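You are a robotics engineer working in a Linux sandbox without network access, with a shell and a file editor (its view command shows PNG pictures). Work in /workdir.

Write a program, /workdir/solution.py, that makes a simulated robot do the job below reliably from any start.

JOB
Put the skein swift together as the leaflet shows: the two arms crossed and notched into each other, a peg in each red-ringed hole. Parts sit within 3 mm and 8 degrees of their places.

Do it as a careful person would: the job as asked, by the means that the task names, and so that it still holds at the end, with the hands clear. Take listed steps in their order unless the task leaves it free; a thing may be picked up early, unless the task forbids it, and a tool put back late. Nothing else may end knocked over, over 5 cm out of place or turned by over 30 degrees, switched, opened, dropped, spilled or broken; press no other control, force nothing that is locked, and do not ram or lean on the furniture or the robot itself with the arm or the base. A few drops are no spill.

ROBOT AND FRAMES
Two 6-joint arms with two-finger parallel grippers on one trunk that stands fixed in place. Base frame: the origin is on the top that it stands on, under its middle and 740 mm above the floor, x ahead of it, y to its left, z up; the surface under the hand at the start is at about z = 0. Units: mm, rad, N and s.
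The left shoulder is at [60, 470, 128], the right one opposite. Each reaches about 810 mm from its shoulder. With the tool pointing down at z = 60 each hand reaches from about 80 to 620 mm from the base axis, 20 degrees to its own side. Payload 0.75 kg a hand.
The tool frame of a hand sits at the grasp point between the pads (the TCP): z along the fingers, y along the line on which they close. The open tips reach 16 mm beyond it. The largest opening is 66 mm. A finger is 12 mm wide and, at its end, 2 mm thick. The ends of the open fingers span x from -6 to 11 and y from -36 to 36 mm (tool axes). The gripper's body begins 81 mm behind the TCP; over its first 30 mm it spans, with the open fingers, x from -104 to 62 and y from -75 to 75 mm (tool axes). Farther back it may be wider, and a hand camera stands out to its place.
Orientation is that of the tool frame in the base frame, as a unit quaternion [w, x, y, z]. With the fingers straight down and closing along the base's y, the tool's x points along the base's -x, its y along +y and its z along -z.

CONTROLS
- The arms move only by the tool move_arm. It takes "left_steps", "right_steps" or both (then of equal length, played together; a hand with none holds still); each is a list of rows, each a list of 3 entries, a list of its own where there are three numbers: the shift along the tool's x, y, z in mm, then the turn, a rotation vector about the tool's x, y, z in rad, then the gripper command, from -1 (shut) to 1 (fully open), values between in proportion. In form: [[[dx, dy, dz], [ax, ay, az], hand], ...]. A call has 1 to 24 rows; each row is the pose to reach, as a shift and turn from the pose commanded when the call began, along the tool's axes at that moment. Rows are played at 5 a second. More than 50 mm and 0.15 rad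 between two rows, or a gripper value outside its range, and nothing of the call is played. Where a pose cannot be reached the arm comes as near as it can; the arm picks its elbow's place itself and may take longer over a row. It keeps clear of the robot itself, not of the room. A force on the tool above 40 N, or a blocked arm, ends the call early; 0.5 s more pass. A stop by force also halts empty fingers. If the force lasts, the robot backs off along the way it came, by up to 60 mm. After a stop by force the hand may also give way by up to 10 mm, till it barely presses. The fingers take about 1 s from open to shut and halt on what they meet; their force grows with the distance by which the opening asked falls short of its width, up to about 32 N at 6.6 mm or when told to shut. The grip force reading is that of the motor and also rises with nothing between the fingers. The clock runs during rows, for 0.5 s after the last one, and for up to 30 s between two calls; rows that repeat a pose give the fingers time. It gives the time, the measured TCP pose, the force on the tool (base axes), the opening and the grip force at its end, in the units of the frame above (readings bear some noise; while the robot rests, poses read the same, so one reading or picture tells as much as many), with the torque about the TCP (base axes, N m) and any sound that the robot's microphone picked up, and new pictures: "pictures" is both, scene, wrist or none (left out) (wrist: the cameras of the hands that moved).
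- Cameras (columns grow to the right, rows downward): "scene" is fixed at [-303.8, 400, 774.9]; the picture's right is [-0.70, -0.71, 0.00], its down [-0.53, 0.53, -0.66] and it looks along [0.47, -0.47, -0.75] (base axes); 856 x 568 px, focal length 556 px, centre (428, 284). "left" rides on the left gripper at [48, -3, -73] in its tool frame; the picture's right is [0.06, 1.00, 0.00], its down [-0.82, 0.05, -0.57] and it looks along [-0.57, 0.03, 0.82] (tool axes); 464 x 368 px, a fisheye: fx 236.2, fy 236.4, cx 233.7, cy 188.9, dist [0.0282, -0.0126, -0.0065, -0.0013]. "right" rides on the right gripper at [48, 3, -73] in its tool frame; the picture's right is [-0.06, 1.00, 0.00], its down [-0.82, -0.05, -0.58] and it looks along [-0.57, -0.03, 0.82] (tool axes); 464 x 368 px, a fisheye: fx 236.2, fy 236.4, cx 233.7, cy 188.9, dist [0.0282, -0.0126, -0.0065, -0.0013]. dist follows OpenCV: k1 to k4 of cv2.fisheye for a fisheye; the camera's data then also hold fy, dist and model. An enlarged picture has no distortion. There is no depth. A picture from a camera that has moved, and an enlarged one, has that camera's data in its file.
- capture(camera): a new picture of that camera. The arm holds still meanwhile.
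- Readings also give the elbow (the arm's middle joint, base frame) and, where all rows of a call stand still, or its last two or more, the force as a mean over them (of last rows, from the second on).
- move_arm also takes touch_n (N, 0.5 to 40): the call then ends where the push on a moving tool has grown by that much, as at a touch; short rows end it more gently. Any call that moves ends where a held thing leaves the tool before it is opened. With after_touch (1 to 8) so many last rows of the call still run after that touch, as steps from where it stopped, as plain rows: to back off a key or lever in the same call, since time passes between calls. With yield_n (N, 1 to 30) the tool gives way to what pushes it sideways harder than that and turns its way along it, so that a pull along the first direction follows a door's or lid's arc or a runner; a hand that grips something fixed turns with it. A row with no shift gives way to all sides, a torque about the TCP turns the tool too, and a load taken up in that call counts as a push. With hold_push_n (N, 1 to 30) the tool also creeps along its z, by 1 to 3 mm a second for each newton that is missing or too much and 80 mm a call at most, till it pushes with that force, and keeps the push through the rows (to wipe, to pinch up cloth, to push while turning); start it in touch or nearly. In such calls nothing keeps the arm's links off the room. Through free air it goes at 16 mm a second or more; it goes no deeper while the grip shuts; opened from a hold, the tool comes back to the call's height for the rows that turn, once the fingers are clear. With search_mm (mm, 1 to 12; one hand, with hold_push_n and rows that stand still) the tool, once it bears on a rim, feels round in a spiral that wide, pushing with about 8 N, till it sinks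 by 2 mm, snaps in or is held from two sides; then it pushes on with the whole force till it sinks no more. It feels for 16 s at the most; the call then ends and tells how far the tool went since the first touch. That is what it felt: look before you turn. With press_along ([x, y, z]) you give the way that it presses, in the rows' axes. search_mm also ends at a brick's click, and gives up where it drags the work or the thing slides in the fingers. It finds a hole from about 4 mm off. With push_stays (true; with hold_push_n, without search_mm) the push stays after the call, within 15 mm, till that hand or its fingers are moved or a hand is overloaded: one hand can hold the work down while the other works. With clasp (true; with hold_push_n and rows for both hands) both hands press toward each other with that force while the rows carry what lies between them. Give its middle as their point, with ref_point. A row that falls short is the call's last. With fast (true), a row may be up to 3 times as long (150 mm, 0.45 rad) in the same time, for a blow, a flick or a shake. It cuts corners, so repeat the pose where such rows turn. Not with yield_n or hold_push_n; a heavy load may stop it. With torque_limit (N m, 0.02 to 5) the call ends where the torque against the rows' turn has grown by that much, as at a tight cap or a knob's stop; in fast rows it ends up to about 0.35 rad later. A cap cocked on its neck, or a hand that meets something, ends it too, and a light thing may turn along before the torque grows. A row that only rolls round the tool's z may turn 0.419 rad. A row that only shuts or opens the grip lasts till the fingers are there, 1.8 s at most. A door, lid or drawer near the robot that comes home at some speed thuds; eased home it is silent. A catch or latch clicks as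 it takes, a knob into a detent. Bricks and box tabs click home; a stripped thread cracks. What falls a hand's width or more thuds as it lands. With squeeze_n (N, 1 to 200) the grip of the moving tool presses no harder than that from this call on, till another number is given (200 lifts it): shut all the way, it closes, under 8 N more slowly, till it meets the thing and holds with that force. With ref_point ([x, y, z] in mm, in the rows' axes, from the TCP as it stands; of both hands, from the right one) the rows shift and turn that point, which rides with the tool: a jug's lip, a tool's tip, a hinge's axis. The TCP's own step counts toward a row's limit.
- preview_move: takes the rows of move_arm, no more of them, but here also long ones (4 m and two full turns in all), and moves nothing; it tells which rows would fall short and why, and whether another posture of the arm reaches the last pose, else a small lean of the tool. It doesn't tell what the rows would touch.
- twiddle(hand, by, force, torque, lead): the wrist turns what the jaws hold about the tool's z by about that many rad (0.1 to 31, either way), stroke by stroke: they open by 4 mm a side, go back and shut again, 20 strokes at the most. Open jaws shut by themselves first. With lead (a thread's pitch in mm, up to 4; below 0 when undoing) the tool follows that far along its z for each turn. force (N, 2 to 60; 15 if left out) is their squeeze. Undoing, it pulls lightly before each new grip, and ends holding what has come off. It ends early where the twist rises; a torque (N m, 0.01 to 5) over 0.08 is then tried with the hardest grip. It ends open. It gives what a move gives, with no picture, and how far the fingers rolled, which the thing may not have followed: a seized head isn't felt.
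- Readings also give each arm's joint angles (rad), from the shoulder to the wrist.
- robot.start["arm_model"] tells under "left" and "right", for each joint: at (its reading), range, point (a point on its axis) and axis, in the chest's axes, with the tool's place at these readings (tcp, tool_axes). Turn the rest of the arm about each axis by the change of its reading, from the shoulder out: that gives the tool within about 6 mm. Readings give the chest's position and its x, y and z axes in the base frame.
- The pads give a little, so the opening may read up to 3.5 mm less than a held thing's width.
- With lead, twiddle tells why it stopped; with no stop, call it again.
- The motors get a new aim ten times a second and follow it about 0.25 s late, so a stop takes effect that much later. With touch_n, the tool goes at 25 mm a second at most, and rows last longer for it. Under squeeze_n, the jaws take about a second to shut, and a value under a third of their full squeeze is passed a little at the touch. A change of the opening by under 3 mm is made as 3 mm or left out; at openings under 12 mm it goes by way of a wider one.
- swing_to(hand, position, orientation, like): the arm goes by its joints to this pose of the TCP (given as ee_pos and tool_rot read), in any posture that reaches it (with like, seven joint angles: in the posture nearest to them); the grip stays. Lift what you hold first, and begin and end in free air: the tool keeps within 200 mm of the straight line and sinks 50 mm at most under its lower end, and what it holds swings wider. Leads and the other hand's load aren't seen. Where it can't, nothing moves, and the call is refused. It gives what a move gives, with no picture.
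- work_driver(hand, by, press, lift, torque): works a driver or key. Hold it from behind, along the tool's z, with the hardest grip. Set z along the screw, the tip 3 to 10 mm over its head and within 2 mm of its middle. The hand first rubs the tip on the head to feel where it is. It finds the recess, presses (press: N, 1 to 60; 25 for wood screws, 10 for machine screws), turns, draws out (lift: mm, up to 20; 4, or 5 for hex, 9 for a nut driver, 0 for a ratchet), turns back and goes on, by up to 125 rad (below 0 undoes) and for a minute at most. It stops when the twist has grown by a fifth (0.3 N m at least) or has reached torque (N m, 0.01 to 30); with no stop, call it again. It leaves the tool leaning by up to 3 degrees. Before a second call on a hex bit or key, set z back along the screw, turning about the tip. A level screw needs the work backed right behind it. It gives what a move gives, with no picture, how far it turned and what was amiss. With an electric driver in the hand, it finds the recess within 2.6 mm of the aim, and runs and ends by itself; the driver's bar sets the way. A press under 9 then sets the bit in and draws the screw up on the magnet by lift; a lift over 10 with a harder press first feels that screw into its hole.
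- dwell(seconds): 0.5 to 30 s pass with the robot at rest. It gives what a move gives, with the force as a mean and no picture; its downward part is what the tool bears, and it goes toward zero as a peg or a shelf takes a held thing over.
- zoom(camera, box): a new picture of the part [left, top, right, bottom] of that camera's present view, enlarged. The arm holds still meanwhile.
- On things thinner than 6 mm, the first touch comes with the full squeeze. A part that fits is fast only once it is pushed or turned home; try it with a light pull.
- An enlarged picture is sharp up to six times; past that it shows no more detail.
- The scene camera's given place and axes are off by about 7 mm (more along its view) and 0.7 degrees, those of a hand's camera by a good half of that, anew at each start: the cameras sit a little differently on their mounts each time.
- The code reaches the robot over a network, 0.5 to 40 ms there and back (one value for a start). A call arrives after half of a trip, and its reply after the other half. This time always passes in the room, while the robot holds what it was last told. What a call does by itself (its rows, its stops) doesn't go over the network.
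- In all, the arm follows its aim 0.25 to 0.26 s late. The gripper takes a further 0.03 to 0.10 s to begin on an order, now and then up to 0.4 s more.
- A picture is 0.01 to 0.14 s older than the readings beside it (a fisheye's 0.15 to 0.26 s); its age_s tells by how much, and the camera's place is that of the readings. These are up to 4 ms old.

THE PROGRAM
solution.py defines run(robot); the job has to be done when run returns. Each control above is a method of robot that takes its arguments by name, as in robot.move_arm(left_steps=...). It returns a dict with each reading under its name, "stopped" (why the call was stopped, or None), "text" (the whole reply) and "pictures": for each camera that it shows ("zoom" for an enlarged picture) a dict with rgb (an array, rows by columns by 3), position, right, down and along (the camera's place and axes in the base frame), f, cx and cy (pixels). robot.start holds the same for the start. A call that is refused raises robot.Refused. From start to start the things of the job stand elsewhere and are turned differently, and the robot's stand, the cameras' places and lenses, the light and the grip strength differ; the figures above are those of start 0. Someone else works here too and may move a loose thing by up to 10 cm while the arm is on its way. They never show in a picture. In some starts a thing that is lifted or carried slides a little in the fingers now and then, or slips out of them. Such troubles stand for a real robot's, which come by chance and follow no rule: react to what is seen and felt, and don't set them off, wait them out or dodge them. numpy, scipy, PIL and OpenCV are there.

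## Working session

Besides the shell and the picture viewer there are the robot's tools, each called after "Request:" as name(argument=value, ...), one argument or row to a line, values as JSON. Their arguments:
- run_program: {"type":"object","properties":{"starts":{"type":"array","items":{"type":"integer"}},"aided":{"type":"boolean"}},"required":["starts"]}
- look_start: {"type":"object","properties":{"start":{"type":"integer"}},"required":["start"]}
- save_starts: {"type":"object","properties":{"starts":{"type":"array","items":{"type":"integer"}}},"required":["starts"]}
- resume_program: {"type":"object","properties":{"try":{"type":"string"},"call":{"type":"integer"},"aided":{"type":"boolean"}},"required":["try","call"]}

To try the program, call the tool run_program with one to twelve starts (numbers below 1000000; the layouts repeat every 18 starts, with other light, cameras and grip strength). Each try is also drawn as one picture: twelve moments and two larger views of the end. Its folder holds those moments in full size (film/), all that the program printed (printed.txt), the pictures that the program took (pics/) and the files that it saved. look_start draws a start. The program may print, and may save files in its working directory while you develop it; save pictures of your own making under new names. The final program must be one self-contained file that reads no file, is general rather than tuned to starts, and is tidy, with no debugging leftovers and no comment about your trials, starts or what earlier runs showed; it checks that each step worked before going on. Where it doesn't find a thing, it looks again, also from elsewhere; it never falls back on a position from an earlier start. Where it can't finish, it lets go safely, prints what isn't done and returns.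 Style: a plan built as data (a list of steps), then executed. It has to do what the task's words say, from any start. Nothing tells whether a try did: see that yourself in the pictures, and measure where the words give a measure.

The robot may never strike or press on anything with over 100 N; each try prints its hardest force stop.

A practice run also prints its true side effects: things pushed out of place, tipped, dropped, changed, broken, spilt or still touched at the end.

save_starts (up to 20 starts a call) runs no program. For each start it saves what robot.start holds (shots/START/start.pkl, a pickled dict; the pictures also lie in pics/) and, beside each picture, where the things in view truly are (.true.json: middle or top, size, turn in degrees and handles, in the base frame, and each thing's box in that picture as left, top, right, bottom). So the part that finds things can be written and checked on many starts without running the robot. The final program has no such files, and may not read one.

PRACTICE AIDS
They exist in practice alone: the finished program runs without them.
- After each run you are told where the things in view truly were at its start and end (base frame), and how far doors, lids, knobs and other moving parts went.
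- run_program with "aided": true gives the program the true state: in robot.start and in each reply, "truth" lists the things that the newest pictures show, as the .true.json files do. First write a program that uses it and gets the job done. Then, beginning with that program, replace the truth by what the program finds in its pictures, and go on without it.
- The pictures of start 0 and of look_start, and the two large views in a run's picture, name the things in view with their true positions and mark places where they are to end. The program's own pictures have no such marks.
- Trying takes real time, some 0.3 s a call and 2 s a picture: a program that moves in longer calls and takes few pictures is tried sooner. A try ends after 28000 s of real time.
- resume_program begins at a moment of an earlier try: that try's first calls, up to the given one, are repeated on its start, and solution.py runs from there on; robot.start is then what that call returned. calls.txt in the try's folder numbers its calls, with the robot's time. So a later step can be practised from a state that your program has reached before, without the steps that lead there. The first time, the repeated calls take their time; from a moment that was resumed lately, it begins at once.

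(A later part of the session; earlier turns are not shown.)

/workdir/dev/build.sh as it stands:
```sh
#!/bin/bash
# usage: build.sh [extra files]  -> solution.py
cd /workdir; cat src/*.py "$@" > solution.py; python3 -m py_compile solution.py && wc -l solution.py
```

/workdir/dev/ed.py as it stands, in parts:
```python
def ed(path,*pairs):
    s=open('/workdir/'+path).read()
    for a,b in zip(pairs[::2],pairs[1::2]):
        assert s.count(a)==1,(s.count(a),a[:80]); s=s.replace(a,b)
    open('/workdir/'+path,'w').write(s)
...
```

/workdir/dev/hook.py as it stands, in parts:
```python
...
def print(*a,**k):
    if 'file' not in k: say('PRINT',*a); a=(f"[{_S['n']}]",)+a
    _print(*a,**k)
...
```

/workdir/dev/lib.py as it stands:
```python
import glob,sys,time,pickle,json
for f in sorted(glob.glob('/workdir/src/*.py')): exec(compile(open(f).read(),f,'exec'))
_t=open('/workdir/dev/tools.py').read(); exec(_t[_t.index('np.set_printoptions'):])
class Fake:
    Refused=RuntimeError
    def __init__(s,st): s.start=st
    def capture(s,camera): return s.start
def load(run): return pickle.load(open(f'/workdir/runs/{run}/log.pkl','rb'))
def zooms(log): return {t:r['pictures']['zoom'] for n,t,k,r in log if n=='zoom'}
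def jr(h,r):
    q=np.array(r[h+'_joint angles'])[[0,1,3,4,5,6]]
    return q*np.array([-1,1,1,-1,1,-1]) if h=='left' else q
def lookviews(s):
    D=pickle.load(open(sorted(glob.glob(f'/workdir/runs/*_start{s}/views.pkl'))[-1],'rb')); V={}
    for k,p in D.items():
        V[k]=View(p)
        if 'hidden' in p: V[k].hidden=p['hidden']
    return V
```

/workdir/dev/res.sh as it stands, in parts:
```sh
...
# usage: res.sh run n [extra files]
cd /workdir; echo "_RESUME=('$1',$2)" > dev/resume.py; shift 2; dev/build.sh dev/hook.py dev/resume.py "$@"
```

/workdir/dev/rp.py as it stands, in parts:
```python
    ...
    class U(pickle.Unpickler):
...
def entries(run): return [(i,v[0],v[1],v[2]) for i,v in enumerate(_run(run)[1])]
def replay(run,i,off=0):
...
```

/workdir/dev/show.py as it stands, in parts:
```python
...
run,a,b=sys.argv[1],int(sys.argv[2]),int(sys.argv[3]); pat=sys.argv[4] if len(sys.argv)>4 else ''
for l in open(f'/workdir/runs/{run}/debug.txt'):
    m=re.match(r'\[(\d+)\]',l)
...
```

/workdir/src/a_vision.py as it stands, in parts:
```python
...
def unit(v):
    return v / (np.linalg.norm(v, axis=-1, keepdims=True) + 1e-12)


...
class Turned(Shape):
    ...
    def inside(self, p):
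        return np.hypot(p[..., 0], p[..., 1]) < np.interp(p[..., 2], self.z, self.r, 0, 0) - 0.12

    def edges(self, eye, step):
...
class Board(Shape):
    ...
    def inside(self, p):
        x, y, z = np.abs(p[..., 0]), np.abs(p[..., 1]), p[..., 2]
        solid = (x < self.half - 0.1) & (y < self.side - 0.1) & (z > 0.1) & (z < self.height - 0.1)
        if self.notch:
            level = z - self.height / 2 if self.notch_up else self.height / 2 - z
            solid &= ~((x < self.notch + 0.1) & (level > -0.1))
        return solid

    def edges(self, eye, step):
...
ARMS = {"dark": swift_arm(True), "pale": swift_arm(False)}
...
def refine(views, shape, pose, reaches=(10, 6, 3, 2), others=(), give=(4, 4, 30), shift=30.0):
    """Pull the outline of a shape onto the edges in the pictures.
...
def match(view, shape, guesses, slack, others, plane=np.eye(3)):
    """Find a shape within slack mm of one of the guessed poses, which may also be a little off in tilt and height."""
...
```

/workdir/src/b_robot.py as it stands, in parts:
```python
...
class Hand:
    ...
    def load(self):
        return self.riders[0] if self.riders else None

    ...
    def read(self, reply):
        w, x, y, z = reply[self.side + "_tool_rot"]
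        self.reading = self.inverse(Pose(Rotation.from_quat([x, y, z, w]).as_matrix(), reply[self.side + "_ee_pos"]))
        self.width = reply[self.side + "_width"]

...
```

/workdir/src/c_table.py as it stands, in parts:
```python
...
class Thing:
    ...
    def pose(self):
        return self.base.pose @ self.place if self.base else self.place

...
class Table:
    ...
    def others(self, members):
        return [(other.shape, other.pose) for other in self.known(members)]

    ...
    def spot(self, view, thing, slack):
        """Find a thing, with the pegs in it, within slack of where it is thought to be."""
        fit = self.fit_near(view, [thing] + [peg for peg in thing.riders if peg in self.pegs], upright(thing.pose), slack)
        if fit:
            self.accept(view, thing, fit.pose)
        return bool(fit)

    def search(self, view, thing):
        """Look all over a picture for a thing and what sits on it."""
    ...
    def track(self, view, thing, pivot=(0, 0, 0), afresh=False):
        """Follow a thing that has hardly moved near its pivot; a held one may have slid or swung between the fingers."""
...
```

View /workdir/v/a.png

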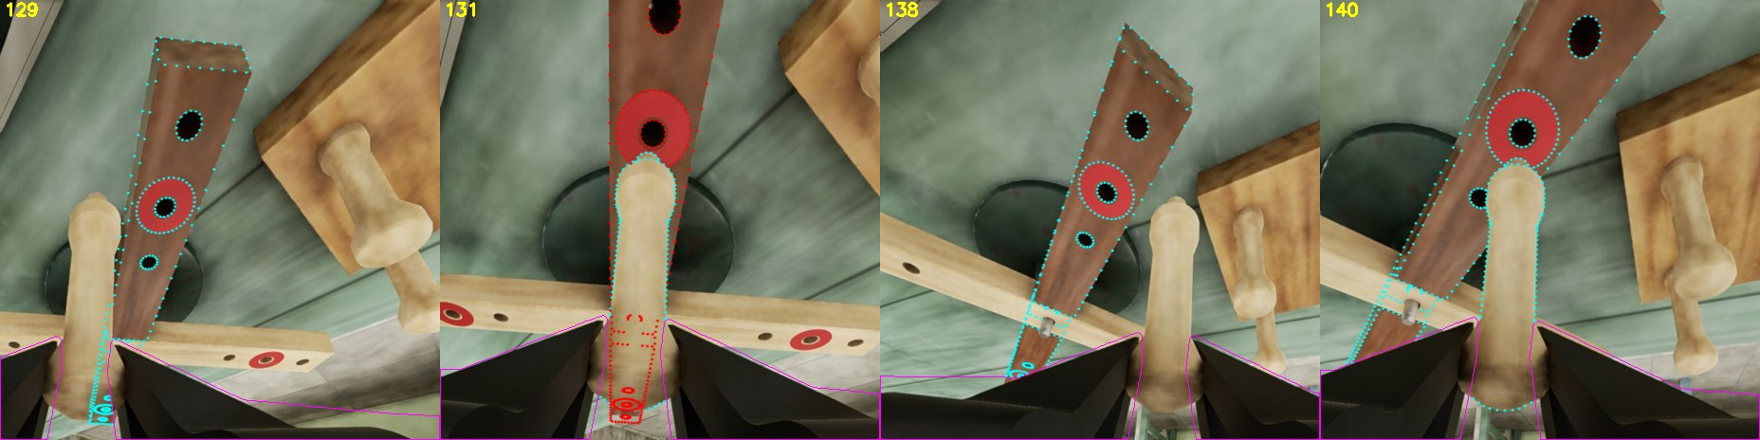

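```bash
cd /workdir && cat src/a_vision.py
```

```text
"""Assemble a skein swift: dark arm on the foot's pin, pale arm across it, four pegs in the ringed holes."""
import copy
import itertools
from collections import namedtuple
from functools import partial

import cv2
import numpy as np
from scipy.optimize import least_squares
from scipy.spatial.transform import Rotation

UP = np.array([0.0, 0.0, 1.0])
DEG = np.pi / 180
PROBE = np.array([(0.0, 0, 0), (60, 0, 0), (0, 0, 60)])


# ---------------------------------------------------------------- rigid geometry

def unit(v):
    return v / (np.linalg.norm(v, axis=-1, keepdims=True) + 1e-12)


def wrap(angle):
    return (angle + np.pi) % (2 * np.pi) - np.pi


def turn(rotvec):
    return cv2.Rodrigues(np.asarray(rotvec, float))[0]


def rotvec_of(matrix):
    return Rotation.from_matrix(matrix).as_rotvec()


def swing(a, b):
    """Shortest rotation that takes direction a to direction b."""
    axis = np.cross(a, b)
    return turn(unit(axis) * np.arctan2(np.linalg.norm(axis), a @ b))


def angle_between(a, b):
    return np.arctan2(np.linalg.norm(np.cross(a, b)), a @ b)


def about(axis, angles):
    """Rotations about the x, y or z axis (0, 1, 2), one for each angle."""
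    angles = np.asarray(angles, float)
    i, j = (axis + 1) % 3, (axis + 2) % 3
    R = np.zeros(angles.shape + (3, 3))
    R[..., axis, axis] = 1
    R[..., i, i] = R[..., j, j] = np.cos(angles)
    R[..., j, i] = np.sin(angles)
    R[..., i, j] = -R[..., j, i]
    return R


class Pose:
    """A rigid placement with rotation R and position t, or a stack of such placements."""

    def __init__(self, R=None, t=(0, 0, 0)):
        self.R = np.eye(3) if R is None else np.asarray(R, float)
        self.t = np.asarray(t, float) + np.zeros(self.R.shape[:-1])

    @staticmethod
    def flat(x, y, z=0.0, yaw=0.0):
        return Pose(about(2, yaw), (x, y, z))

    def __call__(self, points):
        points = np.asarray(points, float)
        if self.R.ndim == 2:
            return points @ self.R.T + self.t
        return points @ self.R.swapaxes(-1, -2) + self.t[..., None, :]

    def __matmul__(self, other):
        return Pose(self.R @ other.R, (self.R @ other.t[..., None])[..., 0] + self.t)

    def __getitem__(self, index):
        return Pose(self.R[index], self.t[index])

    def inv(self):
        return Pose(self.R.T, -self.R.T @ self.t)

    def local(self, points):
        return (np.asarray(points, float) - self.t) @ self.R

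    def shifted(self, by):
        return Pose(self.R, self.t + by)

    def turned(self, R, pivot):
        return Pose(R @ self.R, pivot + R @ (self.t - pivot))

    @property
    def axis(self):
        return self.R[..., 2]

    @property
    def yaw(self):
        return np.arctan2(self.R[1, 0], self.R[0, 0])


# ---------------------------------------------------------------- shapes of the parts

def line_points(a, b, step):
    a, b = np.asarray(a, float), np.asarray(b, float)
    n = max(1, int(round(np.linalg.norm(b - a) / step)))
    return a + ((np.arange(n) + 0.5) / n)[:, None] * (b - a), np.tile(unit(b - a), (n, 1))


def circle_points(centre, radius, step):
    n = int(np.clip(2 * np.pi * radius / step, 16, 120))
    a = (np.arange(n) + 0.5) * 2 * np.pi / n
    radial = np.c_[np.cos(a), np.sin(a), np.zeros(n)]
    return np.asarray(centre, float) + radius * radial, np.cross(UP, radial)


def join(pieces):
    return np.vstack([p for p, _ in pieces]), np.vstack([t for _, t in pieces])


class Shape:
    """A solid with inside(points) and edges(eye, step), both in its own frame."""
    MARCH = np.cumsum(np.linspace(0.7, 4.0, 56))

    def hides(self, points, eye):
        rays = unit(eye - points)
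        return self.inside(points[:, None] + rays[:, None] * self.MARCH[:, None]).any(1)

    def outline(self, eye, step):
        points, tangents = self.edges(eye, step)
        seen = ~self.hides(points, eye)
        return points[seen], tangents[seen]


class Turned(Shape):
    """A solid of revolution about z; profile rows are (radius, height, shows as a sharp rim)."""

    def __init__(self, profile):
        self.r, self.z, self.sharp = np.array(profile, float).T

    def inside(self, p):
        return np.hypot(p[..., 0], p[..., 1]) < np.interp(p[..., 2], self.z, self.r, 0, 0) - 0.12

    def edges(self, eye, step):
        pieces = []
        dr, dz = np.diff(np.r_[0, self.r, 0]), np.diff(np.r_[self.z[0], self.z, self.z[-1]])
        bearing, away = np.arctan2(eye[1], eye[0]), max(np.hypot(eye[0], eye[1]), 1e-6)
        for i, (r, z) in enumerate(zip(self.r, self.z)):
            points, tangents = circle_points((0, 0, z), r, step)
            out, up = (points[:, :2] @ eye[:2]) / r - r, eye[2] - z
            below, above = dz[i] * out - dr[i] * up > 0, dz[i + 1] * out - dr[i + 1] * up > 0
            convex = dr[i] * dz[i + 1] - dz[i] * dr[i + 1] > 0
            keep = ((below != above) & convex) | (below & above & (self.sharp[i] > 0))
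            pieces.append((points[keep], tangents[keep]))
            if i + 1 < len(self.r) and dz[i + 1] > 0.5:
                graze = (r + dr[i + 1] / dz[i + 1] * up) / away
                for side in (-1, 1) if abs(graze) < 1 else ():
                    a = bearing + side * np.arccos(graze)
                    radial = np.array([np.cos(a), np.sin(a), 0])
                    pieces.append(line_points(r * radial + z * UP, self.r[i + 1] * radial + self.z[i + 1] * UP, step))
        return join(pieces)


class Board(Shape):
    """A box standing on z = 0, with an optional notch across its middle and circles drawn on top."""

    def __init__(self, length, width, height, notch=0.0, notch_up=True, circles=()):
        self.half, self.side, self.height = length / 2, width / 2, height
        self.notch, self.notch_up, self.circles = notch / 2, notch_up, circles

    def inside(self, p):
        x, y, z = np.abs(p[..., 0]), np.abs(p[..., 1]), p[..., 2]
        solid = (x < self.half - 0.1) & (y < self.side - 0.1) & (z > 0.1) & (z < self.height - 0.1)
        if self.notch:
            level = z - self.height / 2 if self.notch_up else self.height / 2 - z
            solid &= ~((x < self.notch + 0.1) & (level > -0.1))
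        return solid

    def edges(self, eye, step):
        L, n, h = self.half, self.notch, self.height
        section = [(-L, 0), (L, 0), (L, h)] + ([(n, h), (n, h / 2), (-n, h / 2), (-n, h)] if n else []) + [(-L, h)]
        if not self.notch_up:
            section = [(x, h - z) for x, z in section]
        pieces = []
        for (x0, z0), (x1, z1) in zip(section, section[1:] + section[:1]):
            pieces += [line_points((x0, y, z0), (x1, y, z1), 2 * step) for y in (-self.side, self.side)]
            pieces.append(line_points((x0, -self.side, z0), (x0, self.side, z0), step))
        pieces += [circle_points((x, y, z), r, step / 2) for x, y, z, r in self.circles]
        return join(pieces)


class Easel(Shape):
    """The leaflet: a sheet that leans back from the front edge of its base."""

    def __init__(self, width, depth, set_back, height):
        self.half, self.depth = width / 2, depth
        self.slant = np.hypot(set_back, height)
        self.face = Pose(about(0, -np.arctan2(set_back, height)), (0, -depth / 2, 0))

    def hides(self, points, eye):
        p, eye = self.face.local(points), self.face.local(eye)
        through = p + (eye - p) * (p[:, 1] / (p[:, 1] - eye[1]))[:, None]
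        return (p[:, 1] * np.sign(eye[1]) < -1) & (np.abs(through[:, 0]) < self.half) & (through[:, 2] < self.slant)

    def edges(self, eye, step):
        section = [self.face((0, 0, self.slant)), self.face.t, np.array([0, self.depth / 2, 0])]
        across = np.array([self.half, 0, 0])
        return join([line_points(p - across, p + across, 2 * step) for p in section] +
                    [line_points(a + side, b + side, 2 * step) for side in (across, -across) for a, b in zip(section, section[1:])])


class Group(Shape):
    """Several (shape, pose) that keep their places in one frame."""

    def __init__(self, members):
        self.members = members

    def hides(self, points, eye):
        return np.any([shape.hides(pose.local(points), pose.local(eye)) for shape, pose in self.members], 0)

    def edges(self, eye, step):
        pieces = [(pose, *shape.edges(pose.local(eye), step)) for shape, pose in self.members]
        return join([(pose(points), tangents @ pose.R.T) for pose, points, tangents in pieces])


ARM_LENGTH, ARM_WIDTH, ARM_HEIGHT, NOTCH = 320.0, 30.0, 20.0, 31.0
RING_AT, RING_RADIUS, HOLE_RADIUS = 115.0, 12.6, 4.4
SEAT_HEIGHT, PIN_TOP, FOOT_RADIUS = 42.0, 76.0, 66.0
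PEG_LENGTH, TENON = 85.0, 13.0
BLOCK_HEIGHT = 24.0
BLOCK_HOLES = [(x, y) for x in (-30.0, 30.0) for y in (-35.0, 35.0)]


def swift_arm(notch_up):
    circles = [(0, 0, ARM_HEIGHT / 2 if notch_up else ARM_HEIGHT, HOLE_RADIUS)]
    for end in (-1, 1):
        circles += [(end * x, 0, ARM_HEIGHT, HOLE_RADIUS) for x in (85.0, RING_AT, 145.0)]
        circles.append((end * RING_AT, 0, ARM_HEIGHT, RING_RADIUS))
    return Board(ARM_LENGTH, ARM_WIDTH, ARM_HEIGHT, NOTCH, notch_up, circles)


ARMS = {"dark": swift_arm(True), "pale": swift_arm(False)}
BLOCK = Board(110.0, 120.0, BLOCK_HEIGHT)
LEAFLET = Easel(420.0, 192.0, 141.0, 265.0)
FOOT = Turned([(65.9, 0, 0), (65.9, 7.2, 0), (64, 8.4, 0), (20, 18, 1), (12.4, 29, 0), (18, 38, 0), (18, 39.7, 0),
               (17, 39.71, 0), (17, 42, 1), (4, 42.01, 1), (4, 74.1, 0), (2.8, 76, 0)])
PEG = Turned([(2.8, 0, 0), (4, 1.8, 0), (4, 13, 0), (8.95, 13.01, 1), (8.95, 19, 0), (7, 27, 0), (6.95, 63, 0),
              (10.9, 73.4, 0), (10.7, 80.9, 0), (5.5, 84.8, 0), (1, 85, 0)])


# ---------------------------------------------------------------- pictures

def camera_pose(picture):
    u, _, vt = np.linalg.svd(np.array([picture[k] for k in ("right", "down", "along")], float).T)
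    return Pose(u @ vt, picture["position"])


class View:
    """One picture, of the scene camera or of a hand's; hidden marks the pixels that the robot itself covers."""

    def __init__(self, picture, hand=None):
        self.rgb, self.hand = np.ascontiguousarray(picture["rgb"], dtype=np.uint8), hand
        self.pose = camera_pose(picture)
        self.focal = np.array([picture["f"], picture.get("fy", picture["f"])], float)
        self.centre = np.array([picture["cx"], picture["cy"]], float) - 0.5
        self.fisheye = np.asarray(picture["dist"], float) if picture.get("model") == "fisheye" else None
        self.size = np.array(self.rgb.shape[1::-1])
        self.hidden = np.zeros(self.rgb.shape[:2], np.uint8)
        self.lab = cv2.cvtColor(self.rgb.astype(np.float32) / 255, cv2.COLOR_RGB2Lab)
        soft = cv2.GaussianBlur(self.lab, (0, 0), 0.8)
        self.slopes = [cv2.Sobel(soft, cv2.CV_32F, dx, 1 - dx, scale=1 / 8) for dx in (1, 0)]

    @property
    def eye(self):
        return self.pose.t

    def bend(self, angle):
        return angle * (1 + sum(k * angle ** (2 * i + 2) for i, k in enumerate(self.fisheye)))

    def project(self, points):
        p = self.pose.local(points)
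        if self.fisheye is None:
            return p[..., :2] / np.maximum(p[..., 2:], 1.0) * self.focal + self.centre
        off = np.linalg.norm(p[..., :2], axis=-1, keepdims=True) + 1e-9
        return p[..., :2] / off * self.bend(np.minimum(np.arctan2(off, p[..., 2:]), 1.45)) * self.focal + self.centre

    def rays(self, pixels):
        m = (np.asarray(pixels, float) - self.centre) / self.focal
        if self.fisheye is not None:
            off = np.linalg.norm(m, axis=-1, keepdims=True) + 1e-9
            angles = np.linspace(0, 1.45, 200)
            m = m / off * np.tan(np.interp(off, self.bend(angles), angles))
        return unit(np.concatenate([m, np.ones_like(m[..., :1])], -1)) @ self.pose.R.T

    def on_level(self, pixels, height):
        rays = self.rays(pixels)
        return self.eye + rays * ((height - self.eye[2]) / np.minimum(rays[..., 2:], -1e-3))

    def hide(self, polygon):
        """Mark what lies behind a closed polygon in space."""
        border = np.vstack([np.linspace(a, b, 12) for a, b in zip(polygon, np.roll(polygon, -1, 0))])
        pixels = np.round(np.clip(self.project(border), -2e4, 2e4)).astype(np.int32)
        cv2.fillPoly(self.hidden, [pixels], 1)
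        cv2.polylines(self.hidden, [pixels], True, 1, 7)

    def hide_balls(self, centres, radii):
        depths = self.pose.local(centres)[:, 2]
        for pixel, radius, depth in zip(self.project(centres), radii, depths):
            if depth > radius:
                cv2.circle(self.hidden, (int(pixel[0]), int(pixel[1])), int(self.focal[0] * radius / depth), 1, -1)

    def without(self, bodies):
        """The same view with some convex bodies hidden, each given by points on it."""
        view = copy.copy(self)
        view.hidden = self.hidden.copy()
        for points in bodies:
            pixels = self.project(points)[self.pose.local(points)[:, 2] > 15]
            if len(pixels):
                cv2.fillConvexPoly(view.hidden, cv2.convexHull(np.clip(pixels, -2e4, 2e4).astype(np.int32)), 1)
        return view

    def box_round(self, points):
        """The picture's part that holds these points, as a box to zoom on."""
        pixels = self.project(points)
        low, high = np.clip(pixels.min(0), 0, self.size - 40), np.clip(pixels.max(0), 40, self.size)
        middle, half = (low + high) / 2, np.maximum((high - low) / 2, 20)
        return [int(round(v)) for v in np.r_[np.maximum(middle - half, 0), np.minimum(middle + half, self.size)]]

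    def shows(self, pixels, border=3):
        inside = ((pixels > border) & (pixels < self.size - 1 - border)).all(-1)
        at = np.clip(np.round(pixels), 0, self.size - 1).astype(int)
        return inside & (self.hidden[at[..., 1], at[..., 0]] == 0)

    @staticmethod
    def sample(image, pixels):
        flat = np.asarray(pixels, np.float32).reshape(-1, 2)
        padded = np.pad(flat, ((0, -len(flat) % 1024), (0, 0))).reshape(-1, 1024, 2)
        values = cv2.remap(image, padded, None, cv2.INTER_LINEAR, borderMode=cv2.BORDER_REPLICATE)
        return values.reshape(-1, *image.shape[2:])[:len(flat)].reshape(*pixels.shape[:-1], *image.shape[2:])

    def contrast(self, pixels, normals):
        """Colour change per pixel across the given normals."""
        along = [self.sample(slope, pixels) * normals[..., k:k + 1] for k, slope in enumerate(self.slopes)]
        return np.linalg.norm(along[0] + along[1], axis=-1)

    def edge_offsets(self, pixels, normals, reach):
        """For each pixel, the offset along its normal of the best edge within reach, and that edge's strength."""
        step = max(0.5, reach / 16)
        offsets = np.arange(-reach - step, reach + 1.5 * step, step)
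        spots = pixels[:, None] + normals[:, None] * offsets[:, None]
        sideways = normals[:, None, ::-1] * [1.2, -1.2]
        s = sum(self.contrast(spots + k * sideways, normals[:, None]) for k in (-1, 0, 1)) / 3
        left, mid, right = s[:, :-2], s[:, 1:-1], s[:, 2:]
        peak = (mid >= left) & (mid > right) & self.shows(spots[:, 1:-1], 1)
        merit = np.where(peak, mid / (mid + 4.0) * np.exp(-0.6 * (offsets[1:-1] / reach) ** 2), 0)
        rows, best = np.arange(len(pixels)), merit.argmax(1)
        a, b, c = left[rows, best], mid[rows, best], right[rows, best]
        fine = np.clip(0.5 * (a - c) / np.minimum(a - 2 * b + c, -1e-6), -0.5, 0.5)
        return offsets[1:-1][best] + fine * step, np.where(merit[rows, best] > 0, b, 0.0)


# ---------------------------------------------------------------- fitting a shape to pictures

def in_sight(view, points, others):
    """Which points are in the picture and not behind any of the other (shape, pose)."""
    seen = view.shows(view.project(points)) & (view.pose.local(points)[:, 2] > 15)
    for shape, pose in others:
        seen[seen] = ~shape.hides(pose.local(points[seen]), pose.local(view.eye))
    return seen


def contour(view, shape, pose, others=(), spacing=5.0):
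    """Visible edge points of a placed shape: in its own frame, as pixels, and their normals in the picture."""
    scale = view.focal[0] / max(np.linalg.norm(pose.t - view.eye), 100.0)
    points, tangents = shape.outline(pose.local(view.eye), np.clip(spacing / scale, 0.8, 6.0))
    seen = in_sight(view, pose(points), others)
    pixels = view.project(pose(points[seen]))
    direction = unit(view.project(pose(points[seen] + 0.2 * tangents[seen])) - pixels)
    return points[seen], pixels, direction[:, ::-1] * [1, -1]


class Fit:
    """A fitted pose; support is the share of the visible outline that lies on an edge, spread the position's error."""

    def __init__(self, pose, support=0.0, spread=np.inf, count=0):
        self.pose, self.support, self.spread, self.count = pose, support, spread, count


def refine(views, shape, pose, reaches=(10, 6, 3, 2), others=(), give=(4, 4, 30), shift=30.0):
    """Pull the outline of a shape onto the edges in the pictures.

    give (degrees about the shape's own axes) and shift (mm) say how far the first guess may be off.
    """
    start = pose
    firmness = 1 / np.r_[np.multiply(give, DEG), shift * np.ones(3)]
    probes = np.diag([1e-4] * 3 + [1e-2] * 3)

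    def moved(base, x):
        return Pose(base.R @ turn(x[:3]), base.t + x[3:])

    for reach in np.repeat(reaches, 2):
        marks = []
        for view in views:
            points, pixels, normals = contour(view, shape, pose, others)
            if len(points):
                offsets, strength = view.edge_offsets(pixels, normals, reach)
                marks.append((view, points, pixels + normals * offsets[:, None], normals, strength))
        if sum(len(mark[1]) for mark in marks) < 12:
            return Fit(start)

        def misses(p):
            return np.concatenate([((v.project(p(pts)) - aim) * n).sum(1) for v, pts, aim, n, _ in marks])

        strength = np.concatenate([mark[4] for mark in marks])
        trust = strength ** 2 / (strength ** 2 + 2.5 ** 2)
        miss = misses(pose)
        slope = np.array([(misses(moved(pose, probe)) - miss) / probe.sum() for probe in probes]).T
        drift = np.r_[rotvec_of(start.R.T @ pose.R), pose.t - start.t]
        x = np.zeros(6)
        for scale in (reach, reach / 2, reach / 4, reach / 5, reach / 5):
            weight = trust / (1 + ((miss + slope @ x) / scale) ** 2) / (3 * scale) ** 2
            normal = slope.T @ (slope * weight[:, None]) + np.diag(firmness ** 2)
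            x = -np.linalg.solve(normal, slope.T @ (weight * miss) + firmness ** 2 * drift)
        pose = moved(pose, x)
    on_edge = (np.abs(miss + slope @ x) < 1.0) & (strength > 1.5)
    return Fit(pose, on_edge.mean(), np.sqrt(np.trace(np.linalg.inv(normal)[3:, 3:])), len(miss))


def edge_map(view, width):
    """For eight directions, how well an edge of that direction is met within width pixels."""
    gx, gy = view.slopes
    xx, xy, yy = (gx * gx).sum(2), (gx * gy).sum(2), (gy * gy).sum(2)
    maps = []
    for a in np.arange(8) * np.pi / 8:
        power = np.maximum(xx * np.cos(a) ** 2 + xy * np.sin(2 * a) + yy * np.sin(a) ** 2, 0)
        merit = power / (power + 3.0 ** 2) * (power / (xx + yy + 1e-6)) ** 3
        merit = cv2.dilate(merit.astype(np.float32), np.ones((2 * width + 1,) * 2, np.uint8))
        maps.append(np.where(view.hidden > 0, 0.3, cv2.GaussianBlur(merit, (0, 0), width / 2)))
    return np.pad(np.array(maps), ((0, 0), (1, 1), (1, 1)), constant_values=0.3)


def slide(view, shape, guesses, plane, slack, others, keep=3):
    """The best places for a shape when each of the guessed poses is slid up to slack mm along the plane's x and y."""
    scale = view.focal[0] / np.linalg.norm(guesses[0].t - view.eye)
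    step = max(slack / 14, 1.5, 1.5 / scale)
    maps = edge_map(view, int(np.clip(round(0.6 * step * scale), 1, 8)))
    ticks = np.arange(-slack, slack + step / 2, step)
    shifts = np.array([(x, y, 0) for x in ticks for y in ticks if np.hypot(x, y) <= slack * 1.05]) @ plane.T
    found = []
    for guess in guesses:
        points, _, normals = contour(view, shape, guess, others, spacing=8.0)
        if len(points) < 12:
            continue
        pick = np.linspace(0, len(points) - 1, min(len(points), 220)).astype(int)
        lane = np.round(np.arctan2(normals[pick, 1], normals[pick, 0]) * 8 / np.pi).astype(int) % 8
        at = np.clip(np.round(view.project(guess(points[pick]) + shifts[:, None])), -1, view.size).astype(int) + 1
        merit = maps[lane, at[..., 1], at[..., 0]].mean(1)
        found += [(merit[i], guess.shifted(shifts[i])) for i in np.argsort(-merit)[:40]]
    best = []
    for _, place in sorted(found, key=lambda item: -item[0]):
        if len(best) < keep and all(np.abs(place(PROBE) - other(PROBE)).max() > 2.5 * step for other in best):
            best.append(place)
    return best


def match(view, shape, guesses, slack, others, plane=np.eye(3)):
    """Find a shape within slack mm of one of the guessed poses, which may also be a little off in tilt and height."""
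    def polish(guess, reaches):
        return refine([view], shape, guess, reaches, others, (3, 3, 10), (30, 30, 10))

    fits = [(polish(place, (8, 5, 3)), place.t[2]) for place in slide(view, shape, guesses, plane, slack, others)]
    if not fits:
        return Fit(guesses[0])
    best, _ = max(fits, key=lambda item: item[0].support - 0.02 * ((item[0].pose.t[2] - item[1]) / 10) ** 2)
    return polish(best.pose, (4, 2))


# ---------------------------------------------------------------- searching the whole table by colour

def ramp(values, low, high):
    return np.clip((values - low) / (high - low), 0, 1)


def grid(xs, ys, zs):
    return np.array(list(itertools.product(xs, ys, zs)), float)


def both(*values):
    return [sign * v for v in values for sign in (-1, 1)]


def colours(view):
    """For each pixel, how much it looks like each material; nothing where the robot's black body is."""
    lab = cv2.GaussianBlur(view.lab, (0, 0), 0.7)
    known = (view.hidden == 0) & (lab[..., 0] > 14)
    ground = view.project(grid(range(-20, 450, 12), range(-420, 421, 12), [0]))
    tones = view.sample(lab, ground)[view.shows(ground)] if view.shows(ground).sum() > 100 else lab[known]
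    tones = tones[tones[:, 0] >= np.percentile(tones[:, 0], 20)]
    L, a, b = np.moveaxis(lab - np.median(tones[tones[:, 1] <= np.percentile(tones[:, 1], 55)], axis=0), -1, 0)
    red, wood = ramp(lab[..., 1], 24, 36), ramp(a + 0.5 * b, 6, 15)
    paper = ramp(a, 3, 6) * ramp(a + b, 30, 22) * known
    white = cv2.blur(paper * lab[..., 0] ** 3, (41, 41)) / (cv2.blur(paper * lab[..., 0] ** 2, (41, 41)) + 1e-3)
    classes = {"red": red, "wood": wood, "yellow": ramp(b, 8, 17) * wood * (1 - red), "dim": ramp(-L, 4, 14) * (1 - wood),
               "table": ramp(np.hypot(a, 0.6 * b), 7, 3) * ramp(-L, 35, 25), "paper": paper * ramp(lab[..., 0] / (white + 1), 0.7, 0.85)}
    return {name: (share * known).astype(np.float32) for name, share in classes.items()}


ARM_LOOKS = [("red", 1.0, np.vstack([circle_points((x, 0, 20), 7.6, 9)[0][::2] for x in both(RING_AT)])),
             ("red", -0.5, grid(both(30, 70), [0], [20])),
             ("wood", 0.6, grid(both(25, 45, 65, 97, 133, 154), both(7), [20])),
             ("wood", -0.4, np.vstack([grid(both(20, 80, 140), both(36), [10]), grid(both(185), [0], [10])]))]
BLOCK_LOOKS = [("yellow", 1.5, grid(both(15, 46), both(17, 50), [24])),
               ("wood", -1.2, np.vstack([grid(both(75), both(0, 45), [12]), grid(both(0, 40), both(80), [12])]))]
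FOOT_LOOKS = [("dim", 1.0, np.vstack([circle_points((0, 0, 10), r, 30)[0] for r in (40, 56)])),
              ("table", 0.3, circle_points((0, 0, 0), 84, 30)[0]),
              ("dim", -1.0, circle_points((0, 0, 0), 84, 30)[0]),
              ("yellow", 0.6, circle_points((0, 0, 42), 10, 30)[0])]
DRAWINGS = [(-175, 178, -95, 178), (-160, 158, -110, 158), (-160, 198, -110, 198), (-55, 220, 55, 182), (95, 170, 175, 225),
            (110, 165, 185, 160), (-175, 55, -90, 28), (-160, 22, -110, 30), (-55, 80, 55, 42), (-40, 35, 40, 88),
            (-20, 42, 20, 42), (90, 64, 180, 64), (135, 35, 135, 95)]
INK = np.vstack([line_points((x0, 0, z0), (x1, 0, z1), 18)[0] for x0, z0, x1, z1 in DRAWINGS])
SHEET = grid(np.linspace(-195, 195, 15), [0], np.linspace(15, 285, 11))
LEAFLET_LOOKS = [("paper", 2.0, LEAFLET.face(SHEET[np.linalg.norm(SHEET[:, None] - INK, axis=-1).min(1) > 26])),
                 ("paper", -2.0, LEAFLET.face(INK))]
LYING_PEG_LOOKS = [("wood", 1.5, grid(range(15, 81, 8), both(3), [10])),
                   ("wood", -1.5, np.vstack([grid(range(5, 90, 20), both(24), [5]), grid([-18, 103], both(5), [5])]))]
TABLE_STEP = 5.0
TABLE_X, TABLE_Y = np.arange(-450, 800, TABLE_STEP), np.arange(-650, 650, TABLE_STEP)


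def likely_places(view, looks, turns, keep=3):
    """The (score, pose) of the places on the table where the picture's colours best fit a thing's looks."""
    classes, plans = colours(view), {}
    x, y = np.meshgrid(TABLE_X, TABLE_Y, indexing="ij")
    margin = 60

    def from_above(name, height):
        height = round(height) if height < 50 else round(height, -1)
        if (name, height) not in plans:
            points = np.stack([x, y, np.full_like(x, height)], -1)
            pixels = view.project(points)
            seen = view.shows(pixels) & (view.pose.local(points)[..., 2] > 20)
            plans[name, height] = np.pad(view.sample(classes[name], pixels) * seen, margin)
        return plans[name, height]

    scores = np.zeros((len(turns),) + x.shape, np.float32)
    for score, yaw in zip(scores, turns):
        for name, weight, points in looks:
            cells = np.round(points @ about(2, yaw).T / TABLE_STEP).astype(int)[:, :2] + margin
            for (i, j), height in zip(cells, points[:, 2]):
                score += from_above(name, height)[i:i + x.shape[0], j:j + x.shape[1]] * np.float32(weight / len(points))
    best, places = scores.max(0), []
    for _ in range(keep):
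        i, j = np.unravel_index(best.argmax(), best.shape)
        places.append((best[i, j], Pose.flat(x[i, j], y[i, j], 0, turns[scores[:, i, j].argmax()])))
        best[np.hypot(x - x[i, j], y - y[i, j]) < 45] = -np.inf
    return places


def colours_at(view, points, others):
    """L, a and b of those points that are in sight."""
    return view.sample(view.lab, view.project(points))[in_sight(view, points, others)].T
```

```bash
cd /workdir && cp -r src bak/src_2140 && cat dev/ed.py && python3 - <<'E'
exec(open('dev/ed.py').read())
ed('src/a_vision.py',
'''    """A solid with inside(points) and edges(eye, step), both in its own frame."""
    MARCH = np.cumsum(np.linspace(0.7, 4.0, 56))

    def hides(self, points, eye):
        rays = unit(eye - points)
        return self.inside(points[:, None] + rays[:, None] * self.MARCH[:, None]).any(1)
''','''    """A solid with inside(points), edges(eye, step) and two corners of a box round it, all in its own frame."""
    MARCH = np.cumsum(np.linspace(0.7, 4.0, 56))

    def hides(self, points, eye):
        """Which points lie behind it: each line of sight is followed from where it enters the box."""
        rays = unit(eye - points) + 1e-9
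        walls = (self.corners - points[:, None]) / rays[:, None]
        enter, leave = np.maximum(walls.min(1).max(1), 0), walls.max(1).min(1)
        behind = enter < np.minimum(leave, np.linalg.norm(eye - points, axis=1))
        behind[behind] = self.inside(points[behind, None] + rays[behind, None] * (enter[behind, None] + self.MARCH)[..., None]).any(1)
        return behind
''',
'''        self.r, self.z, self.sharp = np.array(profile, float).T
''','''        self.r, self.z, self.sharp = np.array(profile, float).T
        self.corners = np.array([(-self.r.max(), -self.r.max(), 0), (self.r.max(), self.r.max(), self.z[-1])])
''',
'''        self.notch, self.notch_up, self.circles = notch / 2, notch_up, circles
''','''        self.notch, self.notch_up, self.circles = notch / 2, notch_up, circles
        self.corners = np.array([(-self.half, -self.side, 0), (self.half, self.side, height)])
''')
E
dev/build.sh; cat dev/rp.py
```

```text
def ed(path,*pairs):
    s=open('/workdir/'+path).read()
    for a,b in zip(pairs[::2],pairs[1::2]):
        assert s.count(a)==1,(s.count(a),a[:80]); s=s.replace(a,b)
    open('/workdir/'+path,'w').write(s)
def between(path,a,b,new):
    s=open('/workdir/'+path).read(); assert s.count(a)==1,(s.count(a),a); i=s.index(a); j=s.index(b,i+len(a)); open('/workdir/'+path,'w').write(s[:i]+new+s[j:])
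1695 solution.py
exec(open('/workdir/dev/lib.py').read())
import io
from PIL import Image
_cache={}
def _run(run):
    if run not in _cache: _cache[run]=(*load(run),pickle.load(open(f'/workdir/runs/{run}/ck.pkl','rb'))[0])
    return _cache[run]
def _loads(b,robot):
    class U(pickle.Unpickler):
        def persistent_load(s,p): return globals()[p[1]] if p[0]=='cls' else robot if p[0]=='robot' else View(robot.start['pictures'][p[1]])
        def find_class(s,m,n): return globals()[n] if n in globals() and not m.startswith('numpy') else super().find_class(m,n)
    return U(io.BytesIO(b)).load()
def picture(run,n,off=0):
    calls=[i+1 for i,c in enumerate(_run(run)[0]) if c[0] in('zoom','capture')]; files=[f for f in sorted(glob.glob(f'/workdir/runs/{run}/pics/*.png'),key=lambda f:int(f.split('/')[-1].split('_')[0])) if '/000_' not in f]
    f=files[len(files)-len(calls)+calls.index(n-off)]; d=json.load(open(f[:-3]+'json')); d['rgb']=np.array(Image.open(f).convert('RGB')); return d
def entries(run): return [(i,v[0],v[1],v[2]) for i,v in enumerate(_run(run)[1])]
def replay(run,i,off=0):
    log,views,st=_run(run); n,name,tn,R,t,b=views[i]; J=_loads(b,Fake(st)); k=log[n-1-off][1]; p=picture(run,n,off)
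    thing=[x for x in J.things if x.name==tn][0]
    if k['camera']=='scene':
        v=View(p); v.hide_balls(np.linspace((0, 0, 30), (-230, 0, 780), 40), np.r_[48, 45, 40, np.full(37, 26)])
        for h in J.hands: v.hide_balls(*h.balls(h.q,h.width))
    else:
        h=J.hands[k['camera']=='right']; v=View(p,h); v.pose=Pose(R,t); tool=v.pose@h.mount.inv(); v.hide(tool(RAIL))
        for side in (1,-1): v.hide(tool((np.vstack([FINGER_EDGE, FINGER_ROOT]) + (0, h.width / 2, 0)) * (1, side, 1)))
    v.pose=Pose(R,t)
    return J,v,thing
def ckpt(run,n):
    st,cks=pickle.load(open(f'/workdir/runs/{run}/ck.pkl','rb')); return _loads(cks[max(k for k in cks if k<=n)],Fake(st))
def row(x): return ' '.join(f"{v:4.1f}" if v<60 else '   -' for v in x)
def outlook(J):
    poses={J.foot:upright(J.foot.pose)@Pose.flat(0,0,0,HEADINGS)}; I=np.arange(-18,19)
    print('    ',' '.join(f"{5*i:4d}" for i in I))
    for seat in J.seats:
        goals=poses[seat.parts[0]]=poses[seat.base]@(seat.part or seat).place
        if not seat.part: print(f'seat',row(np.min([np.full(72,100.)]+[J.total_strain(w,seat,goals)+10*(w.part.base is None) for w in J.pickings(seat.parts)],0)[I]))
    print('turn',row(J.turning_strain(poses[J.dark])[0][36+I])); print('both',row(J.turning_strain(poses[J.dark],poses[J.pale])[0][36+I]))
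def explain(J,hand,tool,*carry,touching=()):
    q=hand.inverse(tool); wrist=tool.t-HAND_LENGTH*tool.axis-hand.shoulder
    opening,load,hold=(list(carry)+[None,None])[:3]
    c,r=hand.balls(q,opening); tips=len(r)-2*len(FINGER_BALLS)
    if load: c=np.concatenate([c,(hand.forward(q)@hold)(load.balls[:,:3])]); r=np.r_[r,load.balls[:,3]]
    owners,solids=zip(*J.obstacles(hand,load)); g=distances(c,solids)-r[:,None]; g[:len(UPPER_BALLS),owners.index(hand)]=np.inf
    g[tips:,[i for i,o in enumerate(owners) if o in touching]]=np.inf; i,k=np.unravel_index(g.argmin(),g.shape)
    part='upper' if i<len(UPPER_BALLS) else 'fore' if i<len(UPPER_BALLS)+len(FORE_BALLS) else f'body{i-len(UPPER_BALLS)-len(FORE_BALLS)}' if i<tips else 'finger' if i<tips+10 else 'load'
    return f"span {np.linalg.norm(wrist):.0f} q {q[2:].round(1)} gap {g.min():.0f} {part}-{getattr(owners[k],'name',getattr(owners[k],'side',owners[k]))}"
```

```bash
cd /workdir && cat > dev/reg.py <<'E'
# usage: reg.py run... -> replays all logged looks with the present code, prints those whose verdict or pose changed
import sys,re,time
exec(open('/workdir/dev/rp.py').read())
for run in sys.argv[1:]:
    lines=[l for l in open(f'/workdir/runs/{run}/debug.txt') if re.match(r'\[\d+\]   (spot|track|search)',l)]
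    sup=[];t0=time.time();nd=0
    for (i,n,name,tn),l in zip(entries(run),lines):
        if name not in('spot','track'): continue
        try: J,v,t=replay(run,i)
        except Exception as e: continue
        was=' ok ' in l; m=re.search(r's(\d\.\d+) n',l); fits=[]
        ok=J.spot(v,t,45) if name=='spot' else J.track(v,t)
        f=refine([v],t.shape,t.pose,(2,),J.others([t]),(1,1,1),1.0) if ok else None
        if ok and was:
            p=np.array(re.search(r'\[([-\d. ]+)\] yaw',l)[1].split(),float); d=np.abs(p-t.pose.t).max(); sup.append((float(m[1]),f.support))
            if d>1.5: print(run,n,name,tn,'moved',d.round(1))
        elif ok!=was: print(run,n,name,tn,'was',was,'now',ok,f and round(f.support,2))
    sup=np.array(sup); print(run,len(sup),'support was/now mean',sup.mean(0).round(3),'min',sup.min(0).round(2),round(time.time()-t0),'s')
E
(python3 dev/reg.py 022_start49 022_start20 & python3 dev/reg.py 022_start53 022_start44; wait)
```

```text
Traceback (most recent call last):
  File "/workdir/dev/reg.py", line 12, in <module>
    ok=J.spot(v,t,45) if name=='spot' else J.track(v,t)
       ~~~~~~^^^^^^^^
  File "/workdir/src/c_table.py", line 377, in spot
    fit = self.fit_near(view, [thing] + [peg for peg in thing.riders if peg in self.pegs], upright(thing.pose), slack)
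  File "/workdir/src/c_table.py", line 371, in fit_near
    fit = match(view, shape, guess @ thing.wobble, slack, others)
  File "/workdir/src/a_vision.py", line 477, in match
    fits = [(polish(place, (8, 5, 3)), place.t[2]) for place in slide(view, shape, guesses, plane, slack, others)]
                                                                ~~~~~^^^^^^^^^^^^^^^^^^^^^^^^^^^^^^^^^^^^^^^^^^^^
  File "/workdir/src/a_vision.py", line 457, in slide
    points, _, normals = contour(view, shape, guess, others, spacing=8.0)
                         ~~~~~~~^^^^^^^^^^^^^^^^^^^^^^^^^^^^^^^^^^^^^^^^^
  File "/workdir/src/a_vision.py", line 382, in contour
    seen = in_sight(view, pose(points), others)
  File "/workdir/src/a_vision.py", line 374, in in_sight
    seen[seen] = ~shape.hides(pose.local(points[seen]), pose.local(view.eye))
                  ~~~~~~~~~~~^^^^^^^^^^^^^^^^^^^^^^^^^^^^^^^^^^^^^^^^^^^^^^^^
  File "/workdir/src/a_vision.py", line 127, in hides
    walls = (self.corners - points[:, None]) / rays[:, None]
             ^^^^^^^^^^^^
AttributeError: 'Board' object has no attribute 'corners'
Traceback (most recent call last):
  File "/workdir/dev/reg.py", line 12, in <module>
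    ok=J.spot(v,t,45) if name=='spot' else J.track(v,t)
       ~~~~~~^^^^^^^^
  File "/workdir/src/c_table.py", line 377, in spot
    fit = self.fit_near(view, [thing] + [peg for peg in thing.riders if peg in self.pegs], upright(thing.pose), slack)
  File "/workdir/src/c_table.py", line 371, in fit_near
    fit = match(view, shape, guess @ thing.wobble, slack, others)
  File "/workdir/src/a_vision.py", line 477, in match
    fits = [(polish(place, (8, 5, 3)), place.t[2]) for place in slide(view, shape, guesses, plane, slack, others)]
                                                                ~~~~~^^^^^^^^^^^^^^^^^^^^^^^^^^^^^^^^^^^^^^^^^^^^
  File "/workdir/src/a_vision.py", line 457, in slide
    points, _, normals = contour(view, shape, guess, others, spacing=8.0)
                         ~~~~~~~^^^^^^^^^^^^^^^^^^^^^^^^^^^^^^^^^^^^^^^^^
  File "/workdir/src/a_vision.py", line 382, in contour
    seen = in_sight(view, pose(points), others)
  File "/workdir/src/a_vision.py", line 374, in in_sight
    seen[seen] = ~shape.hides(pose.local(points[seen]), pose.local(view.eye))
                  ~~~~~~~~~~~^^^^^^^^^^^^^^^^^^^^^^^^^^^^^^^^^^^^^^^^^^^^^^^^
  File "/workdir/src/a_vision.py", line 127, in hides
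    walls = (self.corners - points[:, None]) / rays[:, None]
             ^^^^^^^^^^^^
AttributeError: 'Board' object has no attribute 'corners'
```

```bash
cd /workdir && python3 - <<'E'
exec(open('dev/ed.py').read())
ed('dev/rp.py',"    return U(io.BytesIO(b)).load()\n","    J=U(io.BytesIO(b)).load()\n    for t in (J.dark,J.pale): t.shape=ARMS[t.tone]\n    return J\n")
ed('dev/hook.py',"    return U(io.BytesIO(b)).load()\n","    J=U(io.BytesIO(b)).load()\n    for t in (J.dark,J.pale): t.shape=ARMS[t.tone]\n    return J\n")
E
(python3 dev/reg.py 022_start49 022_start20 & python3 dev/reg.py 022_start53 022_start44; wait) 2>&1 | tail -30
```

```text
022_start49 131 track dark arm was False now True 0.93
022_start49 224 track pale arm moved 2.1
022_start49 146 support was/now mean [0.91 0.92] min [0.61 0.62] 24 s
022_start20 130 support was/now mean [0.9  0.91] min [0.71 0.71] 21 s
022_start53 146 support was/now mean [0.95 0.95] min [0.63 0.62] 24 s
022_start44 236 track pale arm moved 4.0
022_start44 315 spot dark arm moved 5.6
022_start44 158 support was/now mean [0.92 0.92] min [0.65 0.65] 25 s
```

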